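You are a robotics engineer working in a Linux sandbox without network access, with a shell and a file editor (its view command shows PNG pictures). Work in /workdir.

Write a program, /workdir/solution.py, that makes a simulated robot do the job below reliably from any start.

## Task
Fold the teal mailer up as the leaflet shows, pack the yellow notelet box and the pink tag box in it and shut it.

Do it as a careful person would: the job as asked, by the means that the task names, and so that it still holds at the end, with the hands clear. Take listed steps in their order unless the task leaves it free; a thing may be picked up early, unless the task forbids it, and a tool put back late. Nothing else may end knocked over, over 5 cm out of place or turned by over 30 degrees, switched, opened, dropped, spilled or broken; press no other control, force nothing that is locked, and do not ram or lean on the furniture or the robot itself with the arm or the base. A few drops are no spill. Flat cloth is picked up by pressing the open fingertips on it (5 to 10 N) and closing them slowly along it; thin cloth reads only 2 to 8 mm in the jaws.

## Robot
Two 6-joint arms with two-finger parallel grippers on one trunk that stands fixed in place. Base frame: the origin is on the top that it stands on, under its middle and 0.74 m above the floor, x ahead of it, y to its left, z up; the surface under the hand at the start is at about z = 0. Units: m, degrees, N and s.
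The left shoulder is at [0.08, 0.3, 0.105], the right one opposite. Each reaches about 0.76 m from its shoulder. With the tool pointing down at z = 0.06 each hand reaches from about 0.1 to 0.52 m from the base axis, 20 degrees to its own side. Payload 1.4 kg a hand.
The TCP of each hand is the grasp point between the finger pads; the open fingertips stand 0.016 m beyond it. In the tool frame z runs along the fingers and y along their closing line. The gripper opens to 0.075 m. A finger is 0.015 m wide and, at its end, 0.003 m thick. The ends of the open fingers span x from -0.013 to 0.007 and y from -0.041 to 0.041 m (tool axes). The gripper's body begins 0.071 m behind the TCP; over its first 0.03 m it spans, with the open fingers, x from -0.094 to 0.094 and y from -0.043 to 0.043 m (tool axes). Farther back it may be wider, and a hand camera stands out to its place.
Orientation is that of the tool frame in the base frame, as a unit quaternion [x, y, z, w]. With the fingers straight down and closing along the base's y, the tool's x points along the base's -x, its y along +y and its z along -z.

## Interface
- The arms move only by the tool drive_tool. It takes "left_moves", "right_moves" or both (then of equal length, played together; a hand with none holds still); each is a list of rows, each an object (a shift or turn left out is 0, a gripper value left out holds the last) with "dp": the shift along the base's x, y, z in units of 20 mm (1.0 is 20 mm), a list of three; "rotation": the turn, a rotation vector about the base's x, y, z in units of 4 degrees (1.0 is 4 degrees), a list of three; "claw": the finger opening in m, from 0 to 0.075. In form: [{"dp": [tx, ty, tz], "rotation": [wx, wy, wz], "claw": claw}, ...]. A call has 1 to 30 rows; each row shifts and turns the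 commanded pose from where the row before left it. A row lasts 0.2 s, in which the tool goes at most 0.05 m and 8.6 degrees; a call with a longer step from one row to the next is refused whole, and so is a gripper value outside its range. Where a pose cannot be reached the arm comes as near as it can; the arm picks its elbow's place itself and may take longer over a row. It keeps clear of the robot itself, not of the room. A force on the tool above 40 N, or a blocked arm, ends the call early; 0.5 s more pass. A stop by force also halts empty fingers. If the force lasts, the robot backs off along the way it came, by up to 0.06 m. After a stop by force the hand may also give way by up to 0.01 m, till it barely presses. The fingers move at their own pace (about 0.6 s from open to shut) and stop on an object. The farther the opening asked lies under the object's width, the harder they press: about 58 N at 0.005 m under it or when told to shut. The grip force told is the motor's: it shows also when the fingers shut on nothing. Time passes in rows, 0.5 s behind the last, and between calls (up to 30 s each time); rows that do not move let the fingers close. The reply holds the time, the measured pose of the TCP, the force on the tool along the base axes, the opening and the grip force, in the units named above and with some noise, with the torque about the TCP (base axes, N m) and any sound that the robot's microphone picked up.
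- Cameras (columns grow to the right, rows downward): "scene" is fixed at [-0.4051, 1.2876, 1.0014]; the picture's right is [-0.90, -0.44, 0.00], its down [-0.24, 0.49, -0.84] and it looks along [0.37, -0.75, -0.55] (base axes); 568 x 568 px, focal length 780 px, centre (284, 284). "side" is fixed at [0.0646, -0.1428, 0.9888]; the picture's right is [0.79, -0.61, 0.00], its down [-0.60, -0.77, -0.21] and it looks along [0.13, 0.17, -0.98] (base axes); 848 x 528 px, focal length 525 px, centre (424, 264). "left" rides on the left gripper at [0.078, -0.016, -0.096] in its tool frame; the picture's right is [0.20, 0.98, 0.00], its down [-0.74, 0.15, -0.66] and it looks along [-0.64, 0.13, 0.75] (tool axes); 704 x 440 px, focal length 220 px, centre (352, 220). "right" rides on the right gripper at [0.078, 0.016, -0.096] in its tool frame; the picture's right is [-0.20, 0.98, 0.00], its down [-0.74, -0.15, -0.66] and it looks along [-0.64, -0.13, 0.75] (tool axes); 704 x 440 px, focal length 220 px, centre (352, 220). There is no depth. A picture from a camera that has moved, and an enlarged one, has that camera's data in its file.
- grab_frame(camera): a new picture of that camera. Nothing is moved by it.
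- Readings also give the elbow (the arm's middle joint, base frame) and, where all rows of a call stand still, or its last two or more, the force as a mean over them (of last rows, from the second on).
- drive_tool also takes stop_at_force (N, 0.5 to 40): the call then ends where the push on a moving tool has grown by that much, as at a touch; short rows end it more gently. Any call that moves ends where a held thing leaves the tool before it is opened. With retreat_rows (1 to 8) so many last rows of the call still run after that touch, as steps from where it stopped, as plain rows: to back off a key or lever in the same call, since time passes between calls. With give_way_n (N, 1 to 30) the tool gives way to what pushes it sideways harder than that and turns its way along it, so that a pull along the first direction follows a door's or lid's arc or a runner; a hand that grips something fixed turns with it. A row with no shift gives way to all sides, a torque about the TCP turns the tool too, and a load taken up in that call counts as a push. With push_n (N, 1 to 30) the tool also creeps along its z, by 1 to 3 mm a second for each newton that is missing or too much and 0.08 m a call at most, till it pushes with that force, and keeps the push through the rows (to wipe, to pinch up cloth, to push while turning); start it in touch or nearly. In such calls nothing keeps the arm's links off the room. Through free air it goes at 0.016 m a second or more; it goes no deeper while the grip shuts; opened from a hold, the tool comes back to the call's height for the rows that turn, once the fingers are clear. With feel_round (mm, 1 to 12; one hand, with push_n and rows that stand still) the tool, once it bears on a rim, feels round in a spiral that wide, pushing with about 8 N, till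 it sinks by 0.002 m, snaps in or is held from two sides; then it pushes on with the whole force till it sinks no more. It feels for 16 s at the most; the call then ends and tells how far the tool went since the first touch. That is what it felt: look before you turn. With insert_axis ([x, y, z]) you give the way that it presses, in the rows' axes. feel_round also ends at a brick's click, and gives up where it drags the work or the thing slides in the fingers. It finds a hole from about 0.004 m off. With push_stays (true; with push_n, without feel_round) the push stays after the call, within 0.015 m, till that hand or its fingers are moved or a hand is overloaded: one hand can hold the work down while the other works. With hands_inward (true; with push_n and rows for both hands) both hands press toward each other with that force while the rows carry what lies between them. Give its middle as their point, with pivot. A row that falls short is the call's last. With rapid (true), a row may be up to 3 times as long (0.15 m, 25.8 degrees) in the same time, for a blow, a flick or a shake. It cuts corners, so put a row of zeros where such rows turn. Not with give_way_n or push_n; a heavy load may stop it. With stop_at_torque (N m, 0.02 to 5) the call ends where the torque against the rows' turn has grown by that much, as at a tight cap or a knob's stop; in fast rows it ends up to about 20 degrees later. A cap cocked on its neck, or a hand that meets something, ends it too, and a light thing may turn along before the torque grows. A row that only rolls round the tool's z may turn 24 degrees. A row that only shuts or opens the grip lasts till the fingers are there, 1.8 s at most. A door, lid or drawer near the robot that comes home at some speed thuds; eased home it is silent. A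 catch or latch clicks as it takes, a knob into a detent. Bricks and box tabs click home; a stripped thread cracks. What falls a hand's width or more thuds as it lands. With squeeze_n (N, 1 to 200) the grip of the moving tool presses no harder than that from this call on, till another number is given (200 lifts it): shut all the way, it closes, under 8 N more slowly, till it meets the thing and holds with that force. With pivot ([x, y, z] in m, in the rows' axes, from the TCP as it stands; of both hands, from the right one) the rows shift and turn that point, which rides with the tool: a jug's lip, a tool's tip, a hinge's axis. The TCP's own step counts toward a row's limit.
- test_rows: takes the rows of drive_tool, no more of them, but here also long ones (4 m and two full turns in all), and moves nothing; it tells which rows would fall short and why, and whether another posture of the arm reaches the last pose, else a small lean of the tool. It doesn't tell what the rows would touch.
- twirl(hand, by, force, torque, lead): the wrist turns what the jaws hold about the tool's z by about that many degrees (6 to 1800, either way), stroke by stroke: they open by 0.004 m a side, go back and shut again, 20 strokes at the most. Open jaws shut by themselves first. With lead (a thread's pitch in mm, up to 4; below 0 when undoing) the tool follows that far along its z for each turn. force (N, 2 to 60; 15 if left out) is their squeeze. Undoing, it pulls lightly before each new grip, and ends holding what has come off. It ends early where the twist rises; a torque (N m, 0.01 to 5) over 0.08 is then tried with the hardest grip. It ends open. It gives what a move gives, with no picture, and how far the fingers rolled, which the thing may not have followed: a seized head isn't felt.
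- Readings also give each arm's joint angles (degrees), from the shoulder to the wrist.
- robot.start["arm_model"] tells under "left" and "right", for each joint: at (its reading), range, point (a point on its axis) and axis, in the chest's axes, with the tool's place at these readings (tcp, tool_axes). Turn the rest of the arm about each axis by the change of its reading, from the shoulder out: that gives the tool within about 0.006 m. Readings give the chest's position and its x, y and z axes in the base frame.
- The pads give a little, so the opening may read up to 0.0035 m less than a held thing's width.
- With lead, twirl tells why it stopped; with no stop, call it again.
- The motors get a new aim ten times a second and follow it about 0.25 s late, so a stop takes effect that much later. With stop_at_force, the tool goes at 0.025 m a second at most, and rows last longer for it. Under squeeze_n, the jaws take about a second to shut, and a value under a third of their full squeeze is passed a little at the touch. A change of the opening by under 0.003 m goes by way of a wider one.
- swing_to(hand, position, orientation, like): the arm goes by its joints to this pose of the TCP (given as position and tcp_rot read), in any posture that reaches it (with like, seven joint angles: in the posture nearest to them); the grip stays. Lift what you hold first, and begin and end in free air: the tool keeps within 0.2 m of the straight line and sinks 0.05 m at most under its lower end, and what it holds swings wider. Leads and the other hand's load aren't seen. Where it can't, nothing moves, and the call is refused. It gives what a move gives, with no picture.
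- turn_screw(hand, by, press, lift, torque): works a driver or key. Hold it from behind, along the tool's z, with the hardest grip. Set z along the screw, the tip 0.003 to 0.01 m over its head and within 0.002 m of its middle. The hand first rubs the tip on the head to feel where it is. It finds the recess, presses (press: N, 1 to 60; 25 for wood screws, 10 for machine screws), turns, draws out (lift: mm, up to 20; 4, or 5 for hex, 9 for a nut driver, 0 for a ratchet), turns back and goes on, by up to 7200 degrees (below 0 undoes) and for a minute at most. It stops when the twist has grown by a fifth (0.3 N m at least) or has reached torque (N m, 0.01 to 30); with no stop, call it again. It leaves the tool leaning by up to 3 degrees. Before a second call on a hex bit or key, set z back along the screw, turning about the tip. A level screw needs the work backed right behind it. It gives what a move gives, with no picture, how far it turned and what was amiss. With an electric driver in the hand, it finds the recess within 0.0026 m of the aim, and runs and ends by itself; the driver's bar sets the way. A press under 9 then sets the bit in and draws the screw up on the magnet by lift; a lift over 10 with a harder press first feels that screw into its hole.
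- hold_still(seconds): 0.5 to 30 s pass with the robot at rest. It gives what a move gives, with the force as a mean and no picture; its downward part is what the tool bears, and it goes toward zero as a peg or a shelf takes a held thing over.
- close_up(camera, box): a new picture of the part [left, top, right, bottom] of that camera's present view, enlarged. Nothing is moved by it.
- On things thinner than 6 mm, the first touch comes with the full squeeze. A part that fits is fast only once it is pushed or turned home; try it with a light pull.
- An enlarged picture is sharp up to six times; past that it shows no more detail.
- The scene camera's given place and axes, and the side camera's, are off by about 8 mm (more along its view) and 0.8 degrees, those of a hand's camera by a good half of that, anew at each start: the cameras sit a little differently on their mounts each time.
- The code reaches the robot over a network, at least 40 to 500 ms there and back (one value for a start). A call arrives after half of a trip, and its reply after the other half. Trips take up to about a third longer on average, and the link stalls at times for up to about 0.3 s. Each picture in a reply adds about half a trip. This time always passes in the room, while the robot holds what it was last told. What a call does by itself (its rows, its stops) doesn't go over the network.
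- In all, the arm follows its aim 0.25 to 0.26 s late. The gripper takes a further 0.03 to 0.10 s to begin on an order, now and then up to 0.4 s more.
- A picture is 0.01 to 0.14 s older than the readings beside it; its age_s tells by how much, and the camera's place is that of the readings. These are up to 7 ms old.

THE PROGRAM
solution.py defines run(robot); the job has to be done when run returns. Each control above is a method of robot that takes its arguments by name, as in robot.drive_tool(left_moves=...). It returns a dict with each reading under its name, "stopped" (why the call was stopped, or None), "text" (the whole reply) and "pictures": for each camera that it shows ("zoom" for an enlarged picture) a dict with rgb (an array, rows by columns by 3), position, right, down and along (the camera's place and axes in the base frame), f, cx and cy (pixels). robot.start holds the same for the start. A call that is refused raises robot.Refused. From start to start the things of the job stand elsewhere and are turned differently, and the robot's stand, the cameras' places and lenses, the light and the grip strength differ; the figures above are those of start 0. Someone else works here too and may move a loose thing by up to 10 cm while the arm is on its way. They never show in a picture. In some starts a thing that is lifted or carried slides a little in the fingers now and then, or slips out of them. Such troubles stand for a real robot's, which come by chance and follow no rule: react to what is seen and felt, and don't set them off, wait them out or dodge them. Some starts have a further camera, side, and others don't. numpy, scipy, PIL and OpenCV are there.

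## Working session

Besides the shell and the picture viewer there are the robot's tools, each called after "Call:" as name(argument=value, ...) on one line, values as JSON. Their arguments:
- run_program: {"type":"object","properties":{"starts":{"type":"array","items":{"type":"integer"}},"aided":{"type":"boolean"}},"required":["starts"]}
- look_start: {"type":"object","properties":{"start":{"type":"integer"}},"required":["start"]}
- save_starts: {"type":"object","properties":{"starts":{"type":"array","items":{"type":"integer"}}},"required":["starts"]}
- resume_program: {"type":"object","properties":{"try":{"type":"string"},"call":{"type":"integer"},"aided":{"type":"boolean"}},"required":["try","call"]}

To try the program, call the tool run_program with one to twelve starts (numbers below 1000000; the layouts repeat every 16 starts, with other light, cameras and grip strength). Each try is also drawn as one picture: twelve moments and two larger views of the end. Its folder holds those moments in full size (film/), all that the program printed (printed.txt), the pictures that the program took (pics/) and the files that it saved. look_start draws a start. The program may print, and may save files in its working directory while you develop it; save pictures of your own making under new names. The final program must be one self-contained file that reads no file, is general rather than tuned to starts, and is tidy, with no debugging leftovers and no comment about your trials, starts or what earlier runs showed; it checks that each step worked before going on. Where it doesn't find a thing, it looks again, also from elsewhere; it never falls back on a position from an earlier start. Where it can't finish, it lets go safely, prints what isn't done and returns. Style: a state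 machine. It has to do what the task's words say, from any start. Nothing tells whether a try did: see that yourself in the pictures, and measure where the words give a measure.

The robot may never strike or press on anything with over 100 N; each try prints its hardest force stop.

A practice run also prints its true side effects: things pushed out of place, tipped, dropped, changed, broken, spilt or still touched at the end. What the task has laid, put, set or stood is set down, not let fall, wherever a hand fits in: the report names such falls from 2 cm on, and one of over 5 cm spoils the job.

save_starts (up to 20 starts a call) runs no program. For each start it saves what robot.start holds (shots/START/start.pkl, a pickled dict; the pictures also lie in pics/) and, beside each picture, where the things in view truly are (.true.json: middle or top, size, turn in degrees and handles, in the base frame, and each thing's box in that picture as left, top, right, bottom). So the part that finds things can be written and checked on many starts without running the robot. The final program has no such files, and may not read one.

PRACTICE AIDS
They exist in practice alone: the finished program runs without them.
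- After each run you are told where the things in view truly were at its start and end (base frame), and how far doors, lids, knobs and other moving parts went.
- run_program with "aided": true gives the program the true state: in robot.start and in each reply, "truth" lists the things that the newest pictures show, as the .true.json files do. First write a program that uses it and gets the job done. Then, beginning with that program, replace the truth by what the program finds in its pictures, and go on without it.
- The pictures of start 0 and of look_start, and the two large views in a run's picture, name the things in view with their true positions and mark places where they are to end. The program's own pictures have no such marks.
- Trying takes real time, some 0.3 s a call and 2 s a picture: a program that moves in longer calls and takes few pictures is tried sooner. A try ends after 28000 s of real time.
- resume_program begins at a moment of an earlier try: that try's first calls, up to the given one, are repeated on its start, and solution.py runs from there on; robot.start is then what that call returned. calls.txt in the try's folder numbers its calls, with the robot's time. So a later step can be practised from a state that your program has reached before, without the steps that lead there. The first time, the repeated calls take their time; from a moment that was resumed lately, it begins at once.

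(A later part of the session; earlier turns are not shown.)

```bash
cd /workdir; ls; wc -l src/*.py
```

```text
__pycache__
build.py
cal0.py
chk.py
d1.py
d10.py
d11.py
d2.py
d3.py
d4.py
d5.py
d6.py
d7.py
d8.py
d9.py
dev.py
dry.py
e1.py
ed.py
exp_062.py
fr.py
fr2.py
geo.py
job.py
kc.sh
kin.py
lab.py
lint.py
lk.py
m.py
off.py
pics
rect.py
rr.txt
runs
shots
shp.py
solution.py
src
src_071
src_072
src_075
start0
t1.py
t2.py
t3.py
t4.py
t5.py
t6.py
t7.py
top.py
v
vd.py
vis.py
x1.py
   116 src/a_base.py
   264 src/b_arm.py
    98 src/c_mailer.py
   223 src/d_room.py
   319 src/e_sight.py
   139 src/f_hands.py
   179 src/f_look.py
   219 src/g_walls.py
   110 src/h_sides.py
   178 src/i_pack.py
   154 src/j_lid.py
   164 src/k_shove.py
   254 src/l_job.py
  2417 total
```

```bash
cd /workdir; cat src/j_lid.py; cat src/l_job.py
```

```text
# ---------------------------------------------------------------- the lid

AJAR = 40


def lid_pose(lean, wall=85):
    """Where the lid has gone from the flat blank when it leans forward by this angle from upright."""
    return panel_poses({"back wall": wall, "lid": lean + 90 - wall})["lid"]


def wing_grip(side, u=54, front=3.0, rear=0.0, s=50, way=25):
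    """The jaws astride the lid's side, their tips at these heights (mm) over its outer face."""
    return shifted(grip_on(side * u, LID_FOLD + s, 90 - side * (90 - way), -side), (front + rear - CARD) / 2 * MM * EZ)


def ridge_grip(lean, tuck, r, s):
    """The right hand astride the tuck flap's fold, its fingertips r and s (mm) from it: its pose and opening."""
    lid = lid_pose(lean)
    front = carry(lid @ about("tuck flap", tuck), np.array([15, TUCK_FOLD + r, 0]) * MM)
    rear = carry(lid, np.array([15, TUCK_FOLD - s, 0]) * MM)
    across = rear - front
    R = tool(1, 40, np.degrees(np.arctan2(across[2], across[1])))
    return at((front + rear) / 2 / MM, R), np.linalg.norm(across) - 0.002


def backstop(v, z=35):
    return at((18, v, z), tool(-1, 52, -8))


class Lid(Packing):
    """Folds the wings and the tuck flap and shuts the lid."""

    def hold_lid(self, side):
        """Pinches the upright lid across its flat wing. Returns the grip on the flat blank."""
        grip = wing_grip(side, 60)
        self.pinch(HAND_AT[side], panel_poses(self.folds)["lid"] @ grip)
        return grip

    def roll_wing(self, side, held):
        """One finger rolls the wing over, the other comes behind the lid, and they pinch the two together."""
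        hand = HAND_AT[side]

        def lid():
            return self.here(partner(hand)) @ inverse(held)

        # the way out, the heights of the two fingertips, and the force inward and forward
        stages = np.array([(110, -28, -28, 0, 0), (108, -4, -6, 0, 1), (106, 16, -4, 1, 4), (98, 27, -6, 2, 3),
                           (80, 31, -9, 3, 1), (60, 28, -11, 2, -1), (54, 15, -7, 0, -1), (54, 1.5, 1.5, 0, 0)])
        for _ in range(3):
            self.travel(hand, lid() @ wing_grip(side, *stages[0, :3]), 0.0)
            for first, last in ((0, 2), (2, 3), (3, 5), (5, 7)):
                steps, T = between(stages[first:last + 1], 4), lid()
                self.trace(hand, [T @ wing_grip(side, *step[:3]) for step in steps], (steps[:, 1] - steps[:, 2]) * MM,
                           np.c_[-side * steps[:, 3], np.zeros(len(steps)), steps[:, 4]] @ T[:3, :3].T)
            self.trace(hand, [lid() @ wing_grip(side)] * 2, [0, 0], still=1)
            self.note(f"width {self.body.arms[hand].width}", hand)
            if self.holds(hand, 2):
                self.folds[wing_name(side)] = 172
                return inverse(lid()) @ self.here(hand)
            self.leave_lid(side)
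        raise Trouble(f"the {wing_name(side)} did not fold")

    def leave_lid(self, side):
        hand = HAND_AT[side]
        self.withdraw(hand, -100 * self.here(hand)[:3, 2], claw=0.04)

    def fold_wings(self):
        """Each hand holds the lid while the other folds its wing; then both bring the wings into the mailer."""
        right = self.roll_wing(1, self.hold_lid(-1))
        self.leave_lid(-1)
        self.slide("right", lid_pose(-5) @ right, speed=0.004)
        grips = {"left": self.roll_wing(-1, right), "right": right}
        self.run({hand: [lid_pose(lean) @ G for lean in range(-5, AJAR + 1, 3)] for hand, G in grips.items()},
                 pushes={hand: -1.5 * EZ for hand in HANDS})
        self.folds["lid"] = AJAR + 5
        self.leave_lid(1)
        self.folds[wing_name(1)] = 100
        return grips["left"]

    def roll_tuck(self, held):
        """One finger rolls the tuck flap over until the jaws are astride its fold."""
        lid, R = lid_pose(AJAR), ridge_grip(AJAR, 115, 38, 42)[0][:3, :3]

        def moved():
            return self.here("left") @ inverse(lid @ held)

        def finger(angle, over=2):
            """Its pose, opening and force at an angle of the flap."""
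            flap = lid @ about("tuck flap", angle)
            radius, claw, force = (np.interp(angle, (0, 15, 50, 75, 95, 116), values) for values in (
                (42, 42, 41, 39, 38, 38), (40, 46, 60, 66, 60, 44), (2, 7, 6, 4, 3, 2)))
            point = carry(flap, np.array([15, TUCK_FOLD + radius, -over]) * MM) / MM
            return moved() @ at(point, R, -EY, claw * MM), claw * MM, force * flap[:3, 2]

        self.travel("right", finger(0, 25)[0], 0.04)
        self.slide("right", finger(0)[0], speed=0.008)
        angle = 0
        for _ in range(7):
            goal = min(angle + 32, 116)
            poses, claws, forces = zip(*[finger(a) for a in np.linspace(angle, goal, 7)[1:]])
            self.trace("right", poses, claws, forces)
            _, along, over = carry(inverse(moved() @ lid), self.tip("right", -EY) * MM) / MM
            angle = np.degrees(np.arctan2(over, along - TUCK_FOLD))
            self.note(f"tuck {angle:.0f} r {np.hypot(over, along - TUCK_FOLD):.0f}", "right")
            if goal == 116:
                break
        if angle < 90:
            raise Trouble("the tuck flap did not fold")
        hinge = carry(lid, LID_FOLD * MM * EY)
        shift = carry(moved(), hinge) - hinge
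        self.place = self.place @ flat_pose(shift[0], shift[1], yaw_of(moved()))
        self.folds["tuck flap"] = 108
        self.leave_lid(-1)
        self.folds[wing_name(-1)] = 100

    def shut_lid(self):
        """Against the left hand behind the mailer, the right one steers the flap in and presses the lid home."""
        self.travel("left", backstop(97, 45), 0.0)
        self.slide("left", backstop(81), speed=0.008)
        self.trace("left", [backstop(v) for v in (78, 75, 73, 71, 70, 70)], push=np.outer((0, 1, 2, 2, 3, 3), -EY))
        self.note("backed", "left")
        poses, claws = zip(*[ridge_grip(*step) for step in between(
            [(AJAR, 115, 38, 42), (52, 115, 38, 44), (62, 113, 36, 46), (68, 108, 30, 46), (75, 102, 23, 46)], 4)])
        self.trace("right", poses, claws, [(0, 2, -4)] * len(poses), still=1)
        self.note("entered", "right")
        self.withdraw("left", (0, 15, 0), (-50, 10, 50))
        # the height of the rear fingertip, the lean, the opening and the force
        steps = between([(76, 14, 46, 3), (72, 2, 58, 4), (66, -8, 58, 5), (60, -11, 58, 7), (59, -11, 58, 9)], 3)
        self.trace("right", [at((15, 0, z), tool(1, 40, lean), EY, claw * MM) for z, lean, claw, _ in steps],
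                   steps[:, 2] * MM, np.outer(steps[:, 3], -EZ), still=1)
        self.note("pressed", "right")
        self.wait(15)
        self.withdraw("right", (0, 0, 50))
        self.folds.update({"back wall": 87, "lid": 95, "tuck flap": 85})

    def square_up(self):
        """Presses the front and back walls toward each other until they stay upright."""
        def finger(end, v, z=35):
            return at((5 * end, v * end, z), tool(-end, 55, -8 * end))

        def both(steps):
            return {HAND_AT[-end]: [finger(end, v) for v in steps] for end in ENDS}

        for end in (1, -1):
            self.travel(HAND_AT[-end], finger(end, 90, 45), 0.0)
        steps = 85, 80, 76, 73, 70, 68, 66, 64, 63, 63
        force = np.interp(steps, (63, 72), (5, 0))
        self.run(both(steps), pushes={HAND_AT[-end]: np.outer(force, -end * EY) for end in ENDS}, still=1)
        self.wait(20)
        self.run(both((66, 72, 80, 90)))
        for hand in HANDS:
            self.leave(hand)


# ---------------------------------------------------------------- the job

PATIENCE = {"assess": 50, "bring": 14, "centre": 4, "front_ear": 6, "side_wall": 6, "fill": 5}


class Job(Shoving):
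    """A state machine: each state does one step, sees how it went and returns the state to go on with."""

    def __init__(self, robot):
        super().__init__(robot)
        self.tries = Counter()
        self.goal = None                     # where the flat blank is to lie
        self.packed = []

    def work(self):
        state = self.survey
        while state:
            state = self.attempt(state)
        self.free_hands()
        missing = self.missing()
        print("Not done: " + "; ".join(missing) + "." if missing else "The mailer is folded, packed and shut.")

    def attempt(self, state):
        """Runs a state, unless it has had all its tries. After trouble the hands let go and things are looked at anew."""
        name = state.__name__
        self.tries[name] += 1
        if self.tries[name] > PATIENCE.get(name, 3):
            return None
        try:
            return state()
        except (Trouble, self.robot.Refused, np.linalg.LinAlgError) as trouble:
            print(f"{name}: {trouble}")
            self.free_hands()
            if name in ("survey", "clear", "bring", "settle"):
                return state
            return self.search if name in ("assess", "search") else self.assess

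    def free_hands(self):
        """Opens the jaws, draws them back along the fingers and takes both hands to rest."""
        self.folds.update({name: min(angle, 100) for name, angle in self.folds.items()}, floor=0)
        for hand, arm in self.body.arms.items():
            arm.load, arm.needs = Arm.load, Arm.needs
        for hand, arm in self.body.arms.items():
            try:
                if np.abs(gap(self.body.where(hand), rest_pose(arm))).max() > 0.03:
                    self.back_out(hand)
                self.rest(hand)
            except (Trouble, self.robot.Refused):
                with suppress(self.robot.Refused):
                    self.body.swing(hand, rest_pose(arm))

    def missing(self):
        walls = [name for name in PANELS if name.endswith(("ear", "front wall", "back wall", "outer wall"))]
        return ([f"the {name} is not folded" for name in walls if self.measured[name] < FOLDED] +
                [f"the {name} is not packed" for name in BOXES if name not in self.packed] +
                ["the lid is not shut"] * int(self.measured["lid"] < FOLDED))

    def survey(self):
        for hand, arm in self.body.arms.items():
            self.body.swing(hand, perch(arm, *SURVEY[0]))
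        views = self.find_blank()
        self.note("found")
        self.room.plates.update(leaflet_plates(views, self.card()))
        self.find_boxes(BOXES, views)
        views += self.look_round([], carry(self.place, (0, 0.03, 0)))
        counts = self.calibrate(views, self.place)
        self.note(f"calibrated {counts}")
        self.room.plates.update(leaflet_plates(views, self.card()))
        self.find_boxes(BOXES, views)
        self.choose_place()
        return self.clear

    def choose_place(self):
        """Takes the table to reach as far as the things on it, and finds room ahead for the flat blank."""
        points = [carry(T, np.c_[corners, np.zeros(len(corners))]) for T, corners, _ in self.card() + self.things()]
        points = np.vstack(points + [[(0, -0.4, 0), (0.1, 0.4, 0)]])[:, :2]
        self.room.table = points.min(0), points.max(0) + 0.008
        self.room.widen(np.vstack([points] + [self.room.plates[name][0][:2, 3] + (0, side * 0.17)
                                              for name in BOXES for side in SIDES]))
        fixed = [plate for name, plate in self.room.plates.items() if name not in BOXES]
        for x in np.arange(min(0.18, self.room.table[1][0] - 0.125), 0.09, -0.01):
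            self.goal = flat_pose(x, 0, -np.pi / 2)
            if self.blank_gap([self.goal], fixed) > 0.012:
                break
        self.note(f"goal {x:.3f} table {np.round(self.room.table, 2).tolist()} {list(self.room.plates)}")

    def in_the_way(self, name, T):
        turned = yaw_of(inverse(self.place) @ self.goal)
        middles = np.linspace(carry(self.place, MIDDLE), carry(self.goal, MIDDLE), 12)
        places = [flat_pose(x, y, yaw_of(self.place) + k / 11 * turned) @ pose(-MIDDLE)
                  for k, (x, y, _) in enumerate(middles)]
        gaps = [self.blank_gap(part, [box_plate(name, T)]) for part in (places[:1], places)]
        return gaps[1] < min(0.012, gaps[0] - 0.002) or np.linalg.norm(T[:3, 3] - carry(self.goal, MIDDLE)) < 0.3

    def free_spots(self, name):
        others = [plate for other, plate in self.room.plates.items() if other != name] + self.card()
        spots = [flat_pose(x, side * y, 0) for x in (0.26, 0.22) for y in (0.37, 0.34, 0.31) for side in SIDES]
        return [T for T in spots if self.room.on_table(T[:3, 3] + 0.03 * EX) and not self.in_the_way(name, T) and
                min(plate_gap(np.r_[T[:3, 3], 0.065][None], *plate) for plate in others) > 0]

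    def clear(self):
        """Sets aside a box that lies where the blank has to go."""
        self.find_boxes([name for name in BOXES if name not in self.room.plates], [])
        for name in BOXES:
            if self.in_the_way(name, self.room.plates[name][0]):
                self.move_box(name, self.free_spots(name))
        return self.bring

    def bring(self):
        """Slides the flat blank on toward lying square ahead, its lid away from the robot."""
        if remoteness(self.place, self.goal) < 0.18 + 0.02 * self.tries["bring"]:
            return self.settle
        hand, lever, angle, posture = self.shove_plan(self.goal)
        wanted = pivoted(self.place, PINS[lever], angle)
        try:
            self.shove(hand, lever, angle, posture)
        except Trouble as trouble:
            print(trouble)
        self.free_hands()
        self.find_again()
        self.slips[hand, TIPS[lever].tobytes()] += remoteness(self.place, wanted) > 0.25
        return self.bring

    def find_again(self):
        """Measures where the flat blank has got to."""
        try:
            self.look()
        except Trouble:
            self.find_blank()
        self.folds = dict.fromkeys(PANELS, 0.0)
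        self.measured = dict(self.folds)

    def settle(self):
        """Sets the arms by the blank once more, where they are going to work."""
        views = self.look_round([PERCHES[0], PERCHES[1], SURVEY[0]], carry(self.place, (0, 0.03, 0)))
        counts = self.calibrate(views, self.place)
        self.note(f"calibrated {counts}")
        if min(counts) < 4:
            self.find_again()
            return self.bring
        return self.first_ear

    def assess(self):
        return self.next_step(self.look())

    def search(self):
        """Looks for the mailer from other places, and farther from where it was."""
        views = self.look_round(SURVEY)
        self.place = likeliest_place(views, self.place, self.folds)
        return self.next_step(self.look(views))

    def next_step(self, views):
        """The first step that is not done."""
        folds = self.folds
        back_ears, front_ears = ([folds[ear_name(side, end)] for side in SIDES] for end in (1, -1))
        walls = [folds[strip_names(side)[0]] for side in SIDES]
        if max(walls) < LIFTED:
            if max(back_ears) < FOLDED:
                return self.first_ear
            if min(back_ears) < FOLDED or folds["front wall"] < LIFTED or folds["back wall"] < 30:
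                return self.walls
            if folds["front wall"] < 70:
                return self.front_wall
            if min(front_ears) < FOLDED:
                return self.front_ear
            if folds["front wall"] < 80:
                return self.upright
        if folds["lid"] < FOLDED and remoteness(self.place, WORK_PLACE) > 0.2 + 0.05 * self.tries["centre"]:
            return self.centre
        if min(walls) < FOLDED:
            return self.side_wall
        self.packed += [name for name in BOXES if name not in self.packed + list(self.room.plates) and
                        self.lies_inside(name, views)]
        if len(self.packed) < len(BOXES):
            return self.fill
        if folds["lid"] < FOLDED:
            return self.shut
        return None if self.tries["finish"] else self.finish

    def first_ear(self):
        self.fold_handle()
        return self.assess

    def walls(self):
        side = max(SIDES, key=lambda side: self.folds[ear_name(side, 1)])
        self.raise_walls(HAND_AT[side], side)
        self.let_go(HAND_AT[side])
        self.rest(HAND_AT[-side])
        return self.assess

    def front_wall(self):
        self.hold_floor(-1, 10, 25)
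        self.crease_front(1)
        self.leave("left")
        return self.assess

    def front_ear(self):
        side = 1 if self.folds[ear_name(1, -1)] < FOLDED else -1
        self.hold_floor(-side)
        self.fold_front_ear(side)
        if side < 0:
            self.nudge_front(side)
        self.leave(HAND_AT[side])
        self.leave(HAND_AT[-side])
        return self.assess

    def upright(self):
        self.hold_floor(1)
        self.nudge_front(-1)
        for hand in HANDS:
            self.leave(hand)
        return self.assess

    def centre(self):
        """Takes the mailer back to where the hands have room to work on it."""
        done = [side for side in SIDES if self.folds[strip_names(side)[0]] > FOLDED]
        side = max(done or SIDES, key=lambda side: -side * self.place[1, 3])
        if done:
            self.drag(HAND_AT[side], self.hold_side_wall(side), WORK_PLACE)
            self.leave_wall(side)
        else:
            self.drag(HAND_AT[side], self.hold_back_wall(side), WORK_PLACE)
            self.let_go(HAND_AT[side], 0.02)
        return self.assess

    def side_wall(self):
        side = 1 if self.folds[strip_names(1)[0]] < FOLDED else -1
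        if self.folds[strip_names(-side)[0]] < FOLDED:
            self.roll_strip(side, self.hold_back_wall(-side), lambda: self.let_go(HAND_AT[-side], 0.02))
        else:
            self.roll_strip(side, self.hold_side_wall(-side), lambda: self.leave_wall(-side))
        self.leave_wall(side)
        return self.assess

    def fill(self):
        self.pack(next(name for name in BOXES if name not in self.packed))
        return self.assess

    def shut(self):
        self.roll_tuck(self.fold_wings())
        self.shut_lid()
        for hand in HANDS:
            self.rest(hand)
        return self.assess

    def finish(self):
        self.square_up()
        return self.assess


def run(robot):
    Job(robot).work()
```

```bash
cd /workdir; cat job.py; for s in 72 44 41; do echo "=== $s"; awk '/shut/{f=1} f' runs/079_start$s/log.txt | cut -c1-260 | head -60; done
```

```text
from lab import *
class Dev(Job):
    TRUTH=True; G=np.eye(4); nrec=0
    def __init__(s,robot,state=None):
        s.T={}; s.last={}
        if state is None: super().__init__(robot)
        else:
            S=pickle.load(open(state if state.startswith('/') else f'/workdir/runs/{state}','rb')); b,S=restore(robot,S)
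            s.robot=robot; s.body=b; s.room=Room(b); s.room.plates=S['plates']; s.__dict__.update(S['own'])
        take=s.body.take
        def spy(r):
            odd={k:v for k,v in r.items() if not k.startswith(('left','right','chest')) and k not in ('clock','text','stopped','pictures','truth','stops so far')}
            if odd: print('   ',f"{r['clock']:.0f}s",str(odd)[:150])
            return take(r)
        s.body.take=spy
        s.grab(robot.start)
    def grab(s,reply):
        if 'truth' not in reply: return
        T=truth(reply); s.T.update(T); s.seen=set(T)
        if 'mailer' in T:
            m=T['mailer']; y0=np.radians(m['yaw']); s.tilt=m['tilt']; y=y0
            P=[(PANELS[k].pivot[:2],T[k]['pivot'][:2]) for k in ('front wall','back wall','left outer wall','right outer wall') if k in T]+[((0,0),m['centre'][:2])]
            if len(P)>2 and m['tilt']<2:
                a,c=np.array(P).transpose(1,0,2); a0=a-a.mean(0); c0=c-c.mean(0)
                y=np.arctan2((a0[:,0]*c0[:,1]-a0[:,1]*c0[:,0]).sum(),(a0*c0).sum()); y=y0+np.clip((y-y0+np.pi)%(2*np.pi)-np.pi,-.009,.009)
            s.Bt=flat_pose(*m['centre'][:2],y)
    def true_folds(s): return {k:v['now'] for k,v in s.T.items() if 'now' in v}
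    def calibrate(s,views,place):
        n=super().calibrate(views,place)
        if s.T: s.grab(s.body.reply); s.G=s.place@inverse(s.Bt)
        return n
    def snap(s,half=0.16,p=(0,0,0.04),cam=None):
        cam=cam or ('side' if 'side' in s.samples else 'scene'); c=s.samples[cam][0]; X=carry(inverse(camera_pose(c)),carry(s.place,p)); u,v=project(c,X); h=c['f']*half/X[2]; H,W=c['rgb'].shape[:2]
        r=s.robot.close_up(camera=cam,box=[max(0,int(u-h*1.2)),max(0,int(v-h)),min(W,int(u+h*1.2)),min(H,int(v+h))]); s.grab(r)
    def mailer_views(s,*a,**k):
        V=super().mailer_views(*a,**k); s.nrec+=1; W=[]
        if s.T: s.snap(.2); s.fresh=set(s.seen)
        for v in V: w=dict(v.__dict__); w.pop('layers'); w['hand']=v.arm.hand; w.pop('arm'); W.append(w)
        cams=[w['hand'] for w in W]
        pickle.dump(dict(views=W,cams=cams,whites=[white_point(s.samples[c]) for c in cams],tag=[getattr(s,'state','')],true=s.G@s.Bt if s.T else None,tf=s.true_folds(),fresh=getattr(s,'fresh',()),place=s.place,folds=dict(s.folds),measured=s.measured,plates=s.room.plates),open(f'look{s.nrec:02d}.pkl','wb'))
        return V
    def view(s,camera):
        robot=s.body.robot
        class R:
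            def grab_frame(_,**kw): r=robot.grab_frame(**kw); s.grab(r); return r
        s.body.robot=R()
        try: return super().view(camera)
        finally: s.body.robot=robot
    def look(s,*a,**k):
        V=super().look(*a,**k); tf=s.true_folds()
        if s.T: s.note('LOOK err '+' '.join(f'{short(n)}{s.folds[n]-v:+.0f}' for n,v in tf.items() if abs(s.folds[n]-v)>4 and n in s.fresh),fresh=False)
        else: s.note('LOOK '+' '.join(f'{short(n)}{v:.0f}' for n,v in s.folds.items() if abs(v)>4)+f' at {s.place[0,3]*1000:.0f},{s.place[1,3]*1000:.0f},{np.degrees(yaw_of(s.place)):.0f}')
        return V
    def sync(s): s.place=s.G@s.Bt; s.folds.update(s.true_folds())
    QUIET=()
    def note(s,t,h=None,fresh=True):
        if t.startswith(s.QUIET): return
        if not s.T: return print(f"{s.body.reply['clock']:.0f}s",t)
        if fresh: s.grab(s.body.reply)
        d=inverse(s.place)@s.G@s.Bt
        f={short(k):round(v) for k,v in s.true_folds().items()}
        f={k:v for k,v in f.items() if abs(s.last.get(k,0)-v)>2}; s.last.update(f)
        print(f"{s.body.reply['clock']:.0f}s",t,'|',' '.join(f'{k}{v}' for k,v in f.items()),f'B {d[0,3]*1000:.0f},{d[1,3]*1000:.0f},{np.degrees(yaw_of(d)):.0f}'+(f' tilt{s.tilt}' if s.tilt else ''),*(('t%.0f,%.0f,%.0f'%tuple(s.tip(h)),) if h else ()))
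    def keep(s,name='state.pkl'):
        s.body.fixed=None; s.wait(0.5); keep(s.body,name,plates=s.room.plates,own={k:v for k,v in s.__dict__.items() if k not in ('robot','body','room') and not callable(v)}); print('kept',name,s.body.reply['clock'])
    def go(s,state,until=None):
        "runs states, log to a file"
        import traceback
        out=sys.stdout; sys.stdout=open('log.txt','a',buffering=1); state=getattr(s,state); seq=[]
        try:
            while state and state.__name__!=until and s.body.reply["clock"]<1750:
                name=state.__name__
                if name!='assess':
                    s.state=name; print('==',name); s.keep(f'{name}{s.tries[name]+1}.pkl'); seq.append(name)
                state=s.attempt(state)
            if not state: s.free_hands()
            print('END',s.missing()); print(' '.join(seq),'| missing',s.missing(),file=out)
        except Exception as e: traceback.print_exc(file=sys.stdout); print(name,'FAILED',repr(e)[:200],file=out)
        finally: sys.stdout=out
def short(k): return ''.join(w[0] for w in k.split())+('t' if k.endswith('top') else 'g' if k.endswith('wing') else '')
=== 72
1002s shut 0.0084 | rfe90 bw82 riw110 rwtt70 rbe90 B -9,12,1 tilt2 t79,31,21
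    1012s {'heard': 'click, click'}
1012s pressed 0.0118 | riw93 rwtt87 B -9,19,-1 tilt6 t85,31,8
1036s fit 556/615 [-626, -612, -9, -6, -8] |  B -6,12,-1
1036s LOOK err  |  B -1,1,0
== side_wall
kept side_wall2.pkl 1042.1
1050s grip 0.0086 |  B -4,8,-1 tilt1 t84,30,16
1054s rocked |  B -1,4,1 tilt10 t88,27,15
1057s under | liw5 lwtt6 low10 B -3,6,-0 t-196,4,6
1064s curled | liw46 lwtt90 low90 lbe92 B -2,7,-1 t-80,30,26
1070s released | lfe93 lbe89 B -1,6,-0 t-81,29,25
    1074s {'stopped in row 14 (left hand)': 'the held thing left the tool; the commanded pose is now the measured one'}
1076s shut 0.0085 | lfe90 liw109 lwtt71 B 7,7,-1 tilt2 t-80,30,20
    1078s {'heard': 'click, click'}
1085s pressed 0.0118 | liw90 lwtt90 B 5,13,2 tilt4 t-88,25,6
1110s fit 600/685 [-538, -35] |  B -2,10,2
1110s LOOK err  |  B -0,1,0
== fill
kept fill1.pkl 1113.7
1116s box seen True off [-3.  6. -0.] |  B -0,1,0
1116s right room 20 tilt 10 lean False |  B -0,1,0
1123s grasp 0.0542 |  B -0,1,0 t497,-125,4
1129s over 0.0542 |  B -0,1,0 t-1,2,96
1133s down |  B -0,1,0 t1,3,7
1157s fit 597/687 [] |  B -0,1,0
1157s LOOK err  |  B -0,1,0
1157s inside 1.08 |  B -0,1,0
== fill
kept fill2.pkl 1159.5
1162s box seen True off [ 2.  0. -1.] |  B -0,1,0
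1162s left room 20 tilt 0 lean False |  B -0,1,0
1169s grasp 0.0442 |  B -0,1,0 t-306,-3,4
1176s over 0.0442 |  B -0,1,0 t2,-3,90
1180s down |  B -0,1,0 t-2,1,25
1204s fit 606/681 [] |  B -0,1,0
1204s LOOK err  |  B -0,1,0
1204s inside 1.25 |  B -0,1,0
== shut
kept shut1.pkl 1206.1
1214s grip 0.0021 |  B -1,1,-1 t-60,68,103
1229s width 0.0047 | rlwg172 B -3,-5,-2 t57,61,102
1245s width 0.0066 | llwg172 B -0,-3,-2 t-54,62,101
1259s tuck 37 r 41 | l50 tf41 rlwg103 B -0,-0,1 t18,-29,147
1261s tuck 72 r 45 | tf29 B -2,7,3 t19,-19,122
    1264s {'stopped in row 6 (right hand)': 'the held thing left the tool; the commanded pose is now the measured one'}
1265s tuck 95 r 34 | tf4 B -5,14,4 t7,0,116
1267s tuck 115 r 29 | tf-8 B -5,14,5 t8,8,114
1276s backed | llwg103 l46 tf0 B -0,11,-1 t18,82,36
1281s entered | bw85 l72 tf-38 B -1,6,-2 t15,-10,79
    1282s {'stopped in row 2 (right hand)': 'the held thing left the tool; the commanded pose is now the measured one'}
1288s pressed | tf-56 B -6,7,-4 tilt6 t8,5,83
1330s fit 383/605 [142, 72, 15, -95, 0, -6, -5, 23, 17] | l42 tf-28 B -11,16,-4
1330s fit 385/607 [142, 73, 36, -86, 0, 1, -4, 25, 18] |  B -11,16,-4
1359s fit 883/1280 [126, -51, 206, -192, -16, -31, -21, -9, -14] |  B -11,16,-4
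1359s fit 708/1147 [-222, -57, 2, -195, -17, -67, -18, -15, -15] |  B -11,16,-4
1401s fit 998/1435 [95, -71, 194, -224, -24, -62, -27, -26, -42] |  B -11,16,-4
1401s fit 971/1574 [-21, -75, -7, -223, -23, -73, -28, -25, -69] |  B -11,16,-4
assess: the mailer cannot be made out
== search
=== 44
822s shut 0.0082 | bw82 riw114 rwtt66 rfe90 B -8,3,1 tilt2 t78,30,21
    832s {'heard': 'click, click'}
832s pressed 0.0119 | riw95 rwtt86 B -6,7,-1 tilt4 t84,24,5
858s fit 500/598 [-1465, -710, -8, -809, -8] |  B -1,6,-1
858s LOOK err  |  B -1,1,0
== side_wall
kept side_wall2.pkl 864.0
872s grip 0.0087 |  B -3,8,-1 t84,29,15
876s rocked |  B 1,4,0 tilt9 t87,28,16
880s under | liw4 lwtt5 low8 B -1,6,-0 t-196,6,7
886s curled | liw39 lwtt88 low91 lbe96 B 0,6,-0 t-76,33,32
893s released | liw42 lbe93 lfe94 B 0,6,-0 t-78,33,29
    897s {'stopped in row 14 (left hand)': 'the held thing left the tool; the commanded pose is now the measured one'}
899s shut 0.0084 | liw110 lwtt70 lbe90 lfe90 B 4,7,-1 tilt1 t-80,30,19
    908s {'heard': 'click, click'}
908s pressed 0.0116 | liw91 lwtt89 B 4,14,2 tilt3 t-85,28,7
935s fit 559/661 [-571, -27] |  B 0,7,1
935s LOOK err  |  B -2,1,0
== fill
kept fill1.pkl 938.6
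941s box seen True off [-1. -3. -0.] |  B -2,1,0
941s left room 15 tilt 0 lean False |  B -2,1,0
949s grasp 0.0538 |  B -2,1,0 t-311,-13,3
958s over 0.0538 |  B -2,1,0 t29,-3,93
962s down |  B -2,1,0 t29,-1,8
991s fit 546/652 [] |  B 0,1,-0
991s LOOK err  |  B -1,1,0
991s inside 1.27 |  B -1,1,0
== fill
kept fill2.pkl 993.3
997s box seen True off [-3.  4.  0.] |  B -1,1,0
997s right room 20 tilt 10 lean False |  B -1,1,0
1004s grasp 0.044 |  B -1,1,0 t292,46,3
1010s over 0.044 |  B -1,1,0 t4,1,93
1014s down |  B -1,1,0 t2,3,24
1038s fit 545/658 [] |  B -1,1,0
1038s LOOK err  |  B -1,1,0
1038s inside 1.30 |  B -1,1,0
== shut
kept shut1.pkl 1040.2
1049s grip 0.0019 |  B -2,-2,-0 t-60,68,106
1064s width 0.0041 | rlwg172 B -8,-1,-1 t53,64,101
1088s width 0.0052 | l3 llwg172 B -3,-4,0 t-56,61,107
1102s tuck 40 r 47 | tf41 rlwg103 l50 B -2,0,1 t18,-34,148
1105s tuck 74 r 50 | tf59 B -3,3,2 t21,-23,122
1107s tuck 69 r 44 | tf52 l55 B -11,13,6 tilt6 t14,-11,128
    1109s {'stopped in row 6 (right hand)': 'the held thing left the tool; the commanded pose is now the measured one'}
1110s tuck 83 r 38 | tf10 l50 B -12,22,6 t5,2,119
1113s tuck 114 r 34 | tf-6 B -11,21,6 t6,13,111
    1116s {'stopped in row 6 (right hand)': 'the held thing left the tool; the commanded pose is now the measured one'}
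1117s tuck 121 r 37 | tf-12 B -11,19,6 t8,15,107
1126s backed | llwg103 B 1,4,1 t18,79,33
1130s entered | tf-44 l72 B -2,-2,-2 t18,-12,76
1137s pressed | tf-52 B -8,2,-4 tilt12 t10,5,81
1179s fit 310/633 [-52, 267, 216, -92, -7, -4, -34, -20, -27] | tf-22 l38 B -11,16,-6
1179s fit 303/632 [-50, 271, 221, -103, -5, -14, -2, -21, -38] |  B -11,16,-6
1209s fit 930/1333 [-236, 213, 343, -127, -17, -15, -24, -16, -9] |  B -11,16,-6
1209s fit 926/1320 [-737, 186, 344, -136, -16, -11, 0, -12, -32] |  B -11,16,-6
1252s fit 1042/1521 [-215, 201, 341, -116, -20, -22, -79, -18, -74] |  B -11,16,-6
1252s fit 1032/1512 [-828, 189, 334, -124, -27, -17, -50, -24, -28] |  B -11,16,-6
=== 41
1104s shut 0.0083 | bw83 rfe90 riw108 rbe90 rwtt72 B -7,10,0 tilt2 t79,32,20
    1113s {'heard': 'click, click'}
1113s pressed 0.0113 | riw92 rwtt88 B -7,12,-1 tilt1 t84,30,10
1141s fit 554/608 [-639, -636, -8, -9, -8] |  B -4,10,-0
1141s LOOK err  |  B -0,2,-0
== side_wall
kept side_wall2.pkl 1146.3
1154s grip 0.0085 |  B -3,8,-1 tilt1 t82,28,16
1158s rocked |  B 1,6,0 tilt10 t88,28,15
1162s under | lwtt6 low10 liw6 B -1,7,-0 t-194,4,9
1169s curled | lwtt90 low90 liw41 lbe91 B -0,8,-1 t-78,32,29
1176s released |  B -0,8,-1 t-79,32,28
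    1180s {'stopped in row 14 (left hand)': 'the held thing left the tool; the commanded pose is now the measured one'}
1182s shut 0.0083 | lfe90 lwtt67 liw113 fw86 B 7,7,-1 tilt2 t-80,29,20
    1192s {'heard': 'click, click'}
1192s pressed 0.0114 | lwtt90 liw91 B 8,15,2 tilt6 t-84,29,8
1218s fit 602/666 [-597, -33] |  B 4,7,0
1218s LOOK err  |  B -0,1,0
== fill
kept fill1.pkl 1222.3
1226s box seen True off [ 1.  8. -1.] |  B -0,1,-0
1226s right room 13 tilt 0 lean False |  B -0,1,-0
1233s grasp 0.0537 |  B -0,1,-0 t467,-149,3
1242s over 0.0537 |  B -0,1,-0 t-4,3,92
1247s down |  B -0,1,0 t-1,2,7
1276s fit 587/661 [] |  B -0,1,0
1276s LOOK err  |  B 0,1,0
1276s inside 1.07 |  B 0,1,0
== fill
kept fill2.pkl 1279.2
1281s box seen True off [6. 1. 1.] |  B 0,1,0
1281s left room 20 tilt 0 lean False |  B 0,1,0
1289s grasp 0.044 |  B 0,1,0 t-307,-0,3
1297s over 0.044 |  B 0,1,0 t2,-0,92
1301s down |  B 0,1,0 t2,1,25
1329s fit 599/670 [] |  B 0,1,0
1329s LOOK err  |  B -0,1,0
1329s inside 1.20 |  B -0,1,0
== shut
kept shut1.pkl 1331.6
1341s grip 0.0021 |  B -1,2,-1 t-60,69,104
1356s width 0.0044 | rlwg172 B -5,1,-1 t56,66,102
1375s width 0.005 | llwg172 B 1,-8,-0 t-55,57,101
1390s tuck 40 r 44 | l49 tf42 rlwg103 B -1,-0,1 t19,-32,148
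1392s tuck 76 r 47 | tf75 B -2,3,2 t19,-22,122
1394s tuck 95 r 43 | tf80 B -6,13,6 tilt3 t16,-1,120
1396s tuck 98 r 37 |  B -8,22,11 tilt6 t13,13,121
1406s backed | llwg103 l19 tf114 B -1,-5,2 t18,82,33
1410s entered | l44 B -6,-6,-0 tilt8 t14,3,108
1417s pressed | l54 tf87 B -17,-59,5 tilt49 t14,0,70
1462s fit 118/707 [-1141, -586, 104, 614, -75, -60, -9, -12, 2] | l29 tf60 rlwg84 B -11,-84,6
1462s fit 506/643 [-24, 127, 128, -3, -8, 12, -2, 7, 4] |  B -11,-84,6
1462s LOOK err  |  B -0,1,0
== centre
kept centre1.pkl 1476.9
1489s grip 0.0091 | tf69 B 6,42,-3 tilt1 t-79,41,28
1515s fit 571/629 [] | lwtt87 l26 tf59 B 0,44,4
1515s LOOK err  |  B -1,2,0
== shut
kept shut2.pkl 1517.8
```

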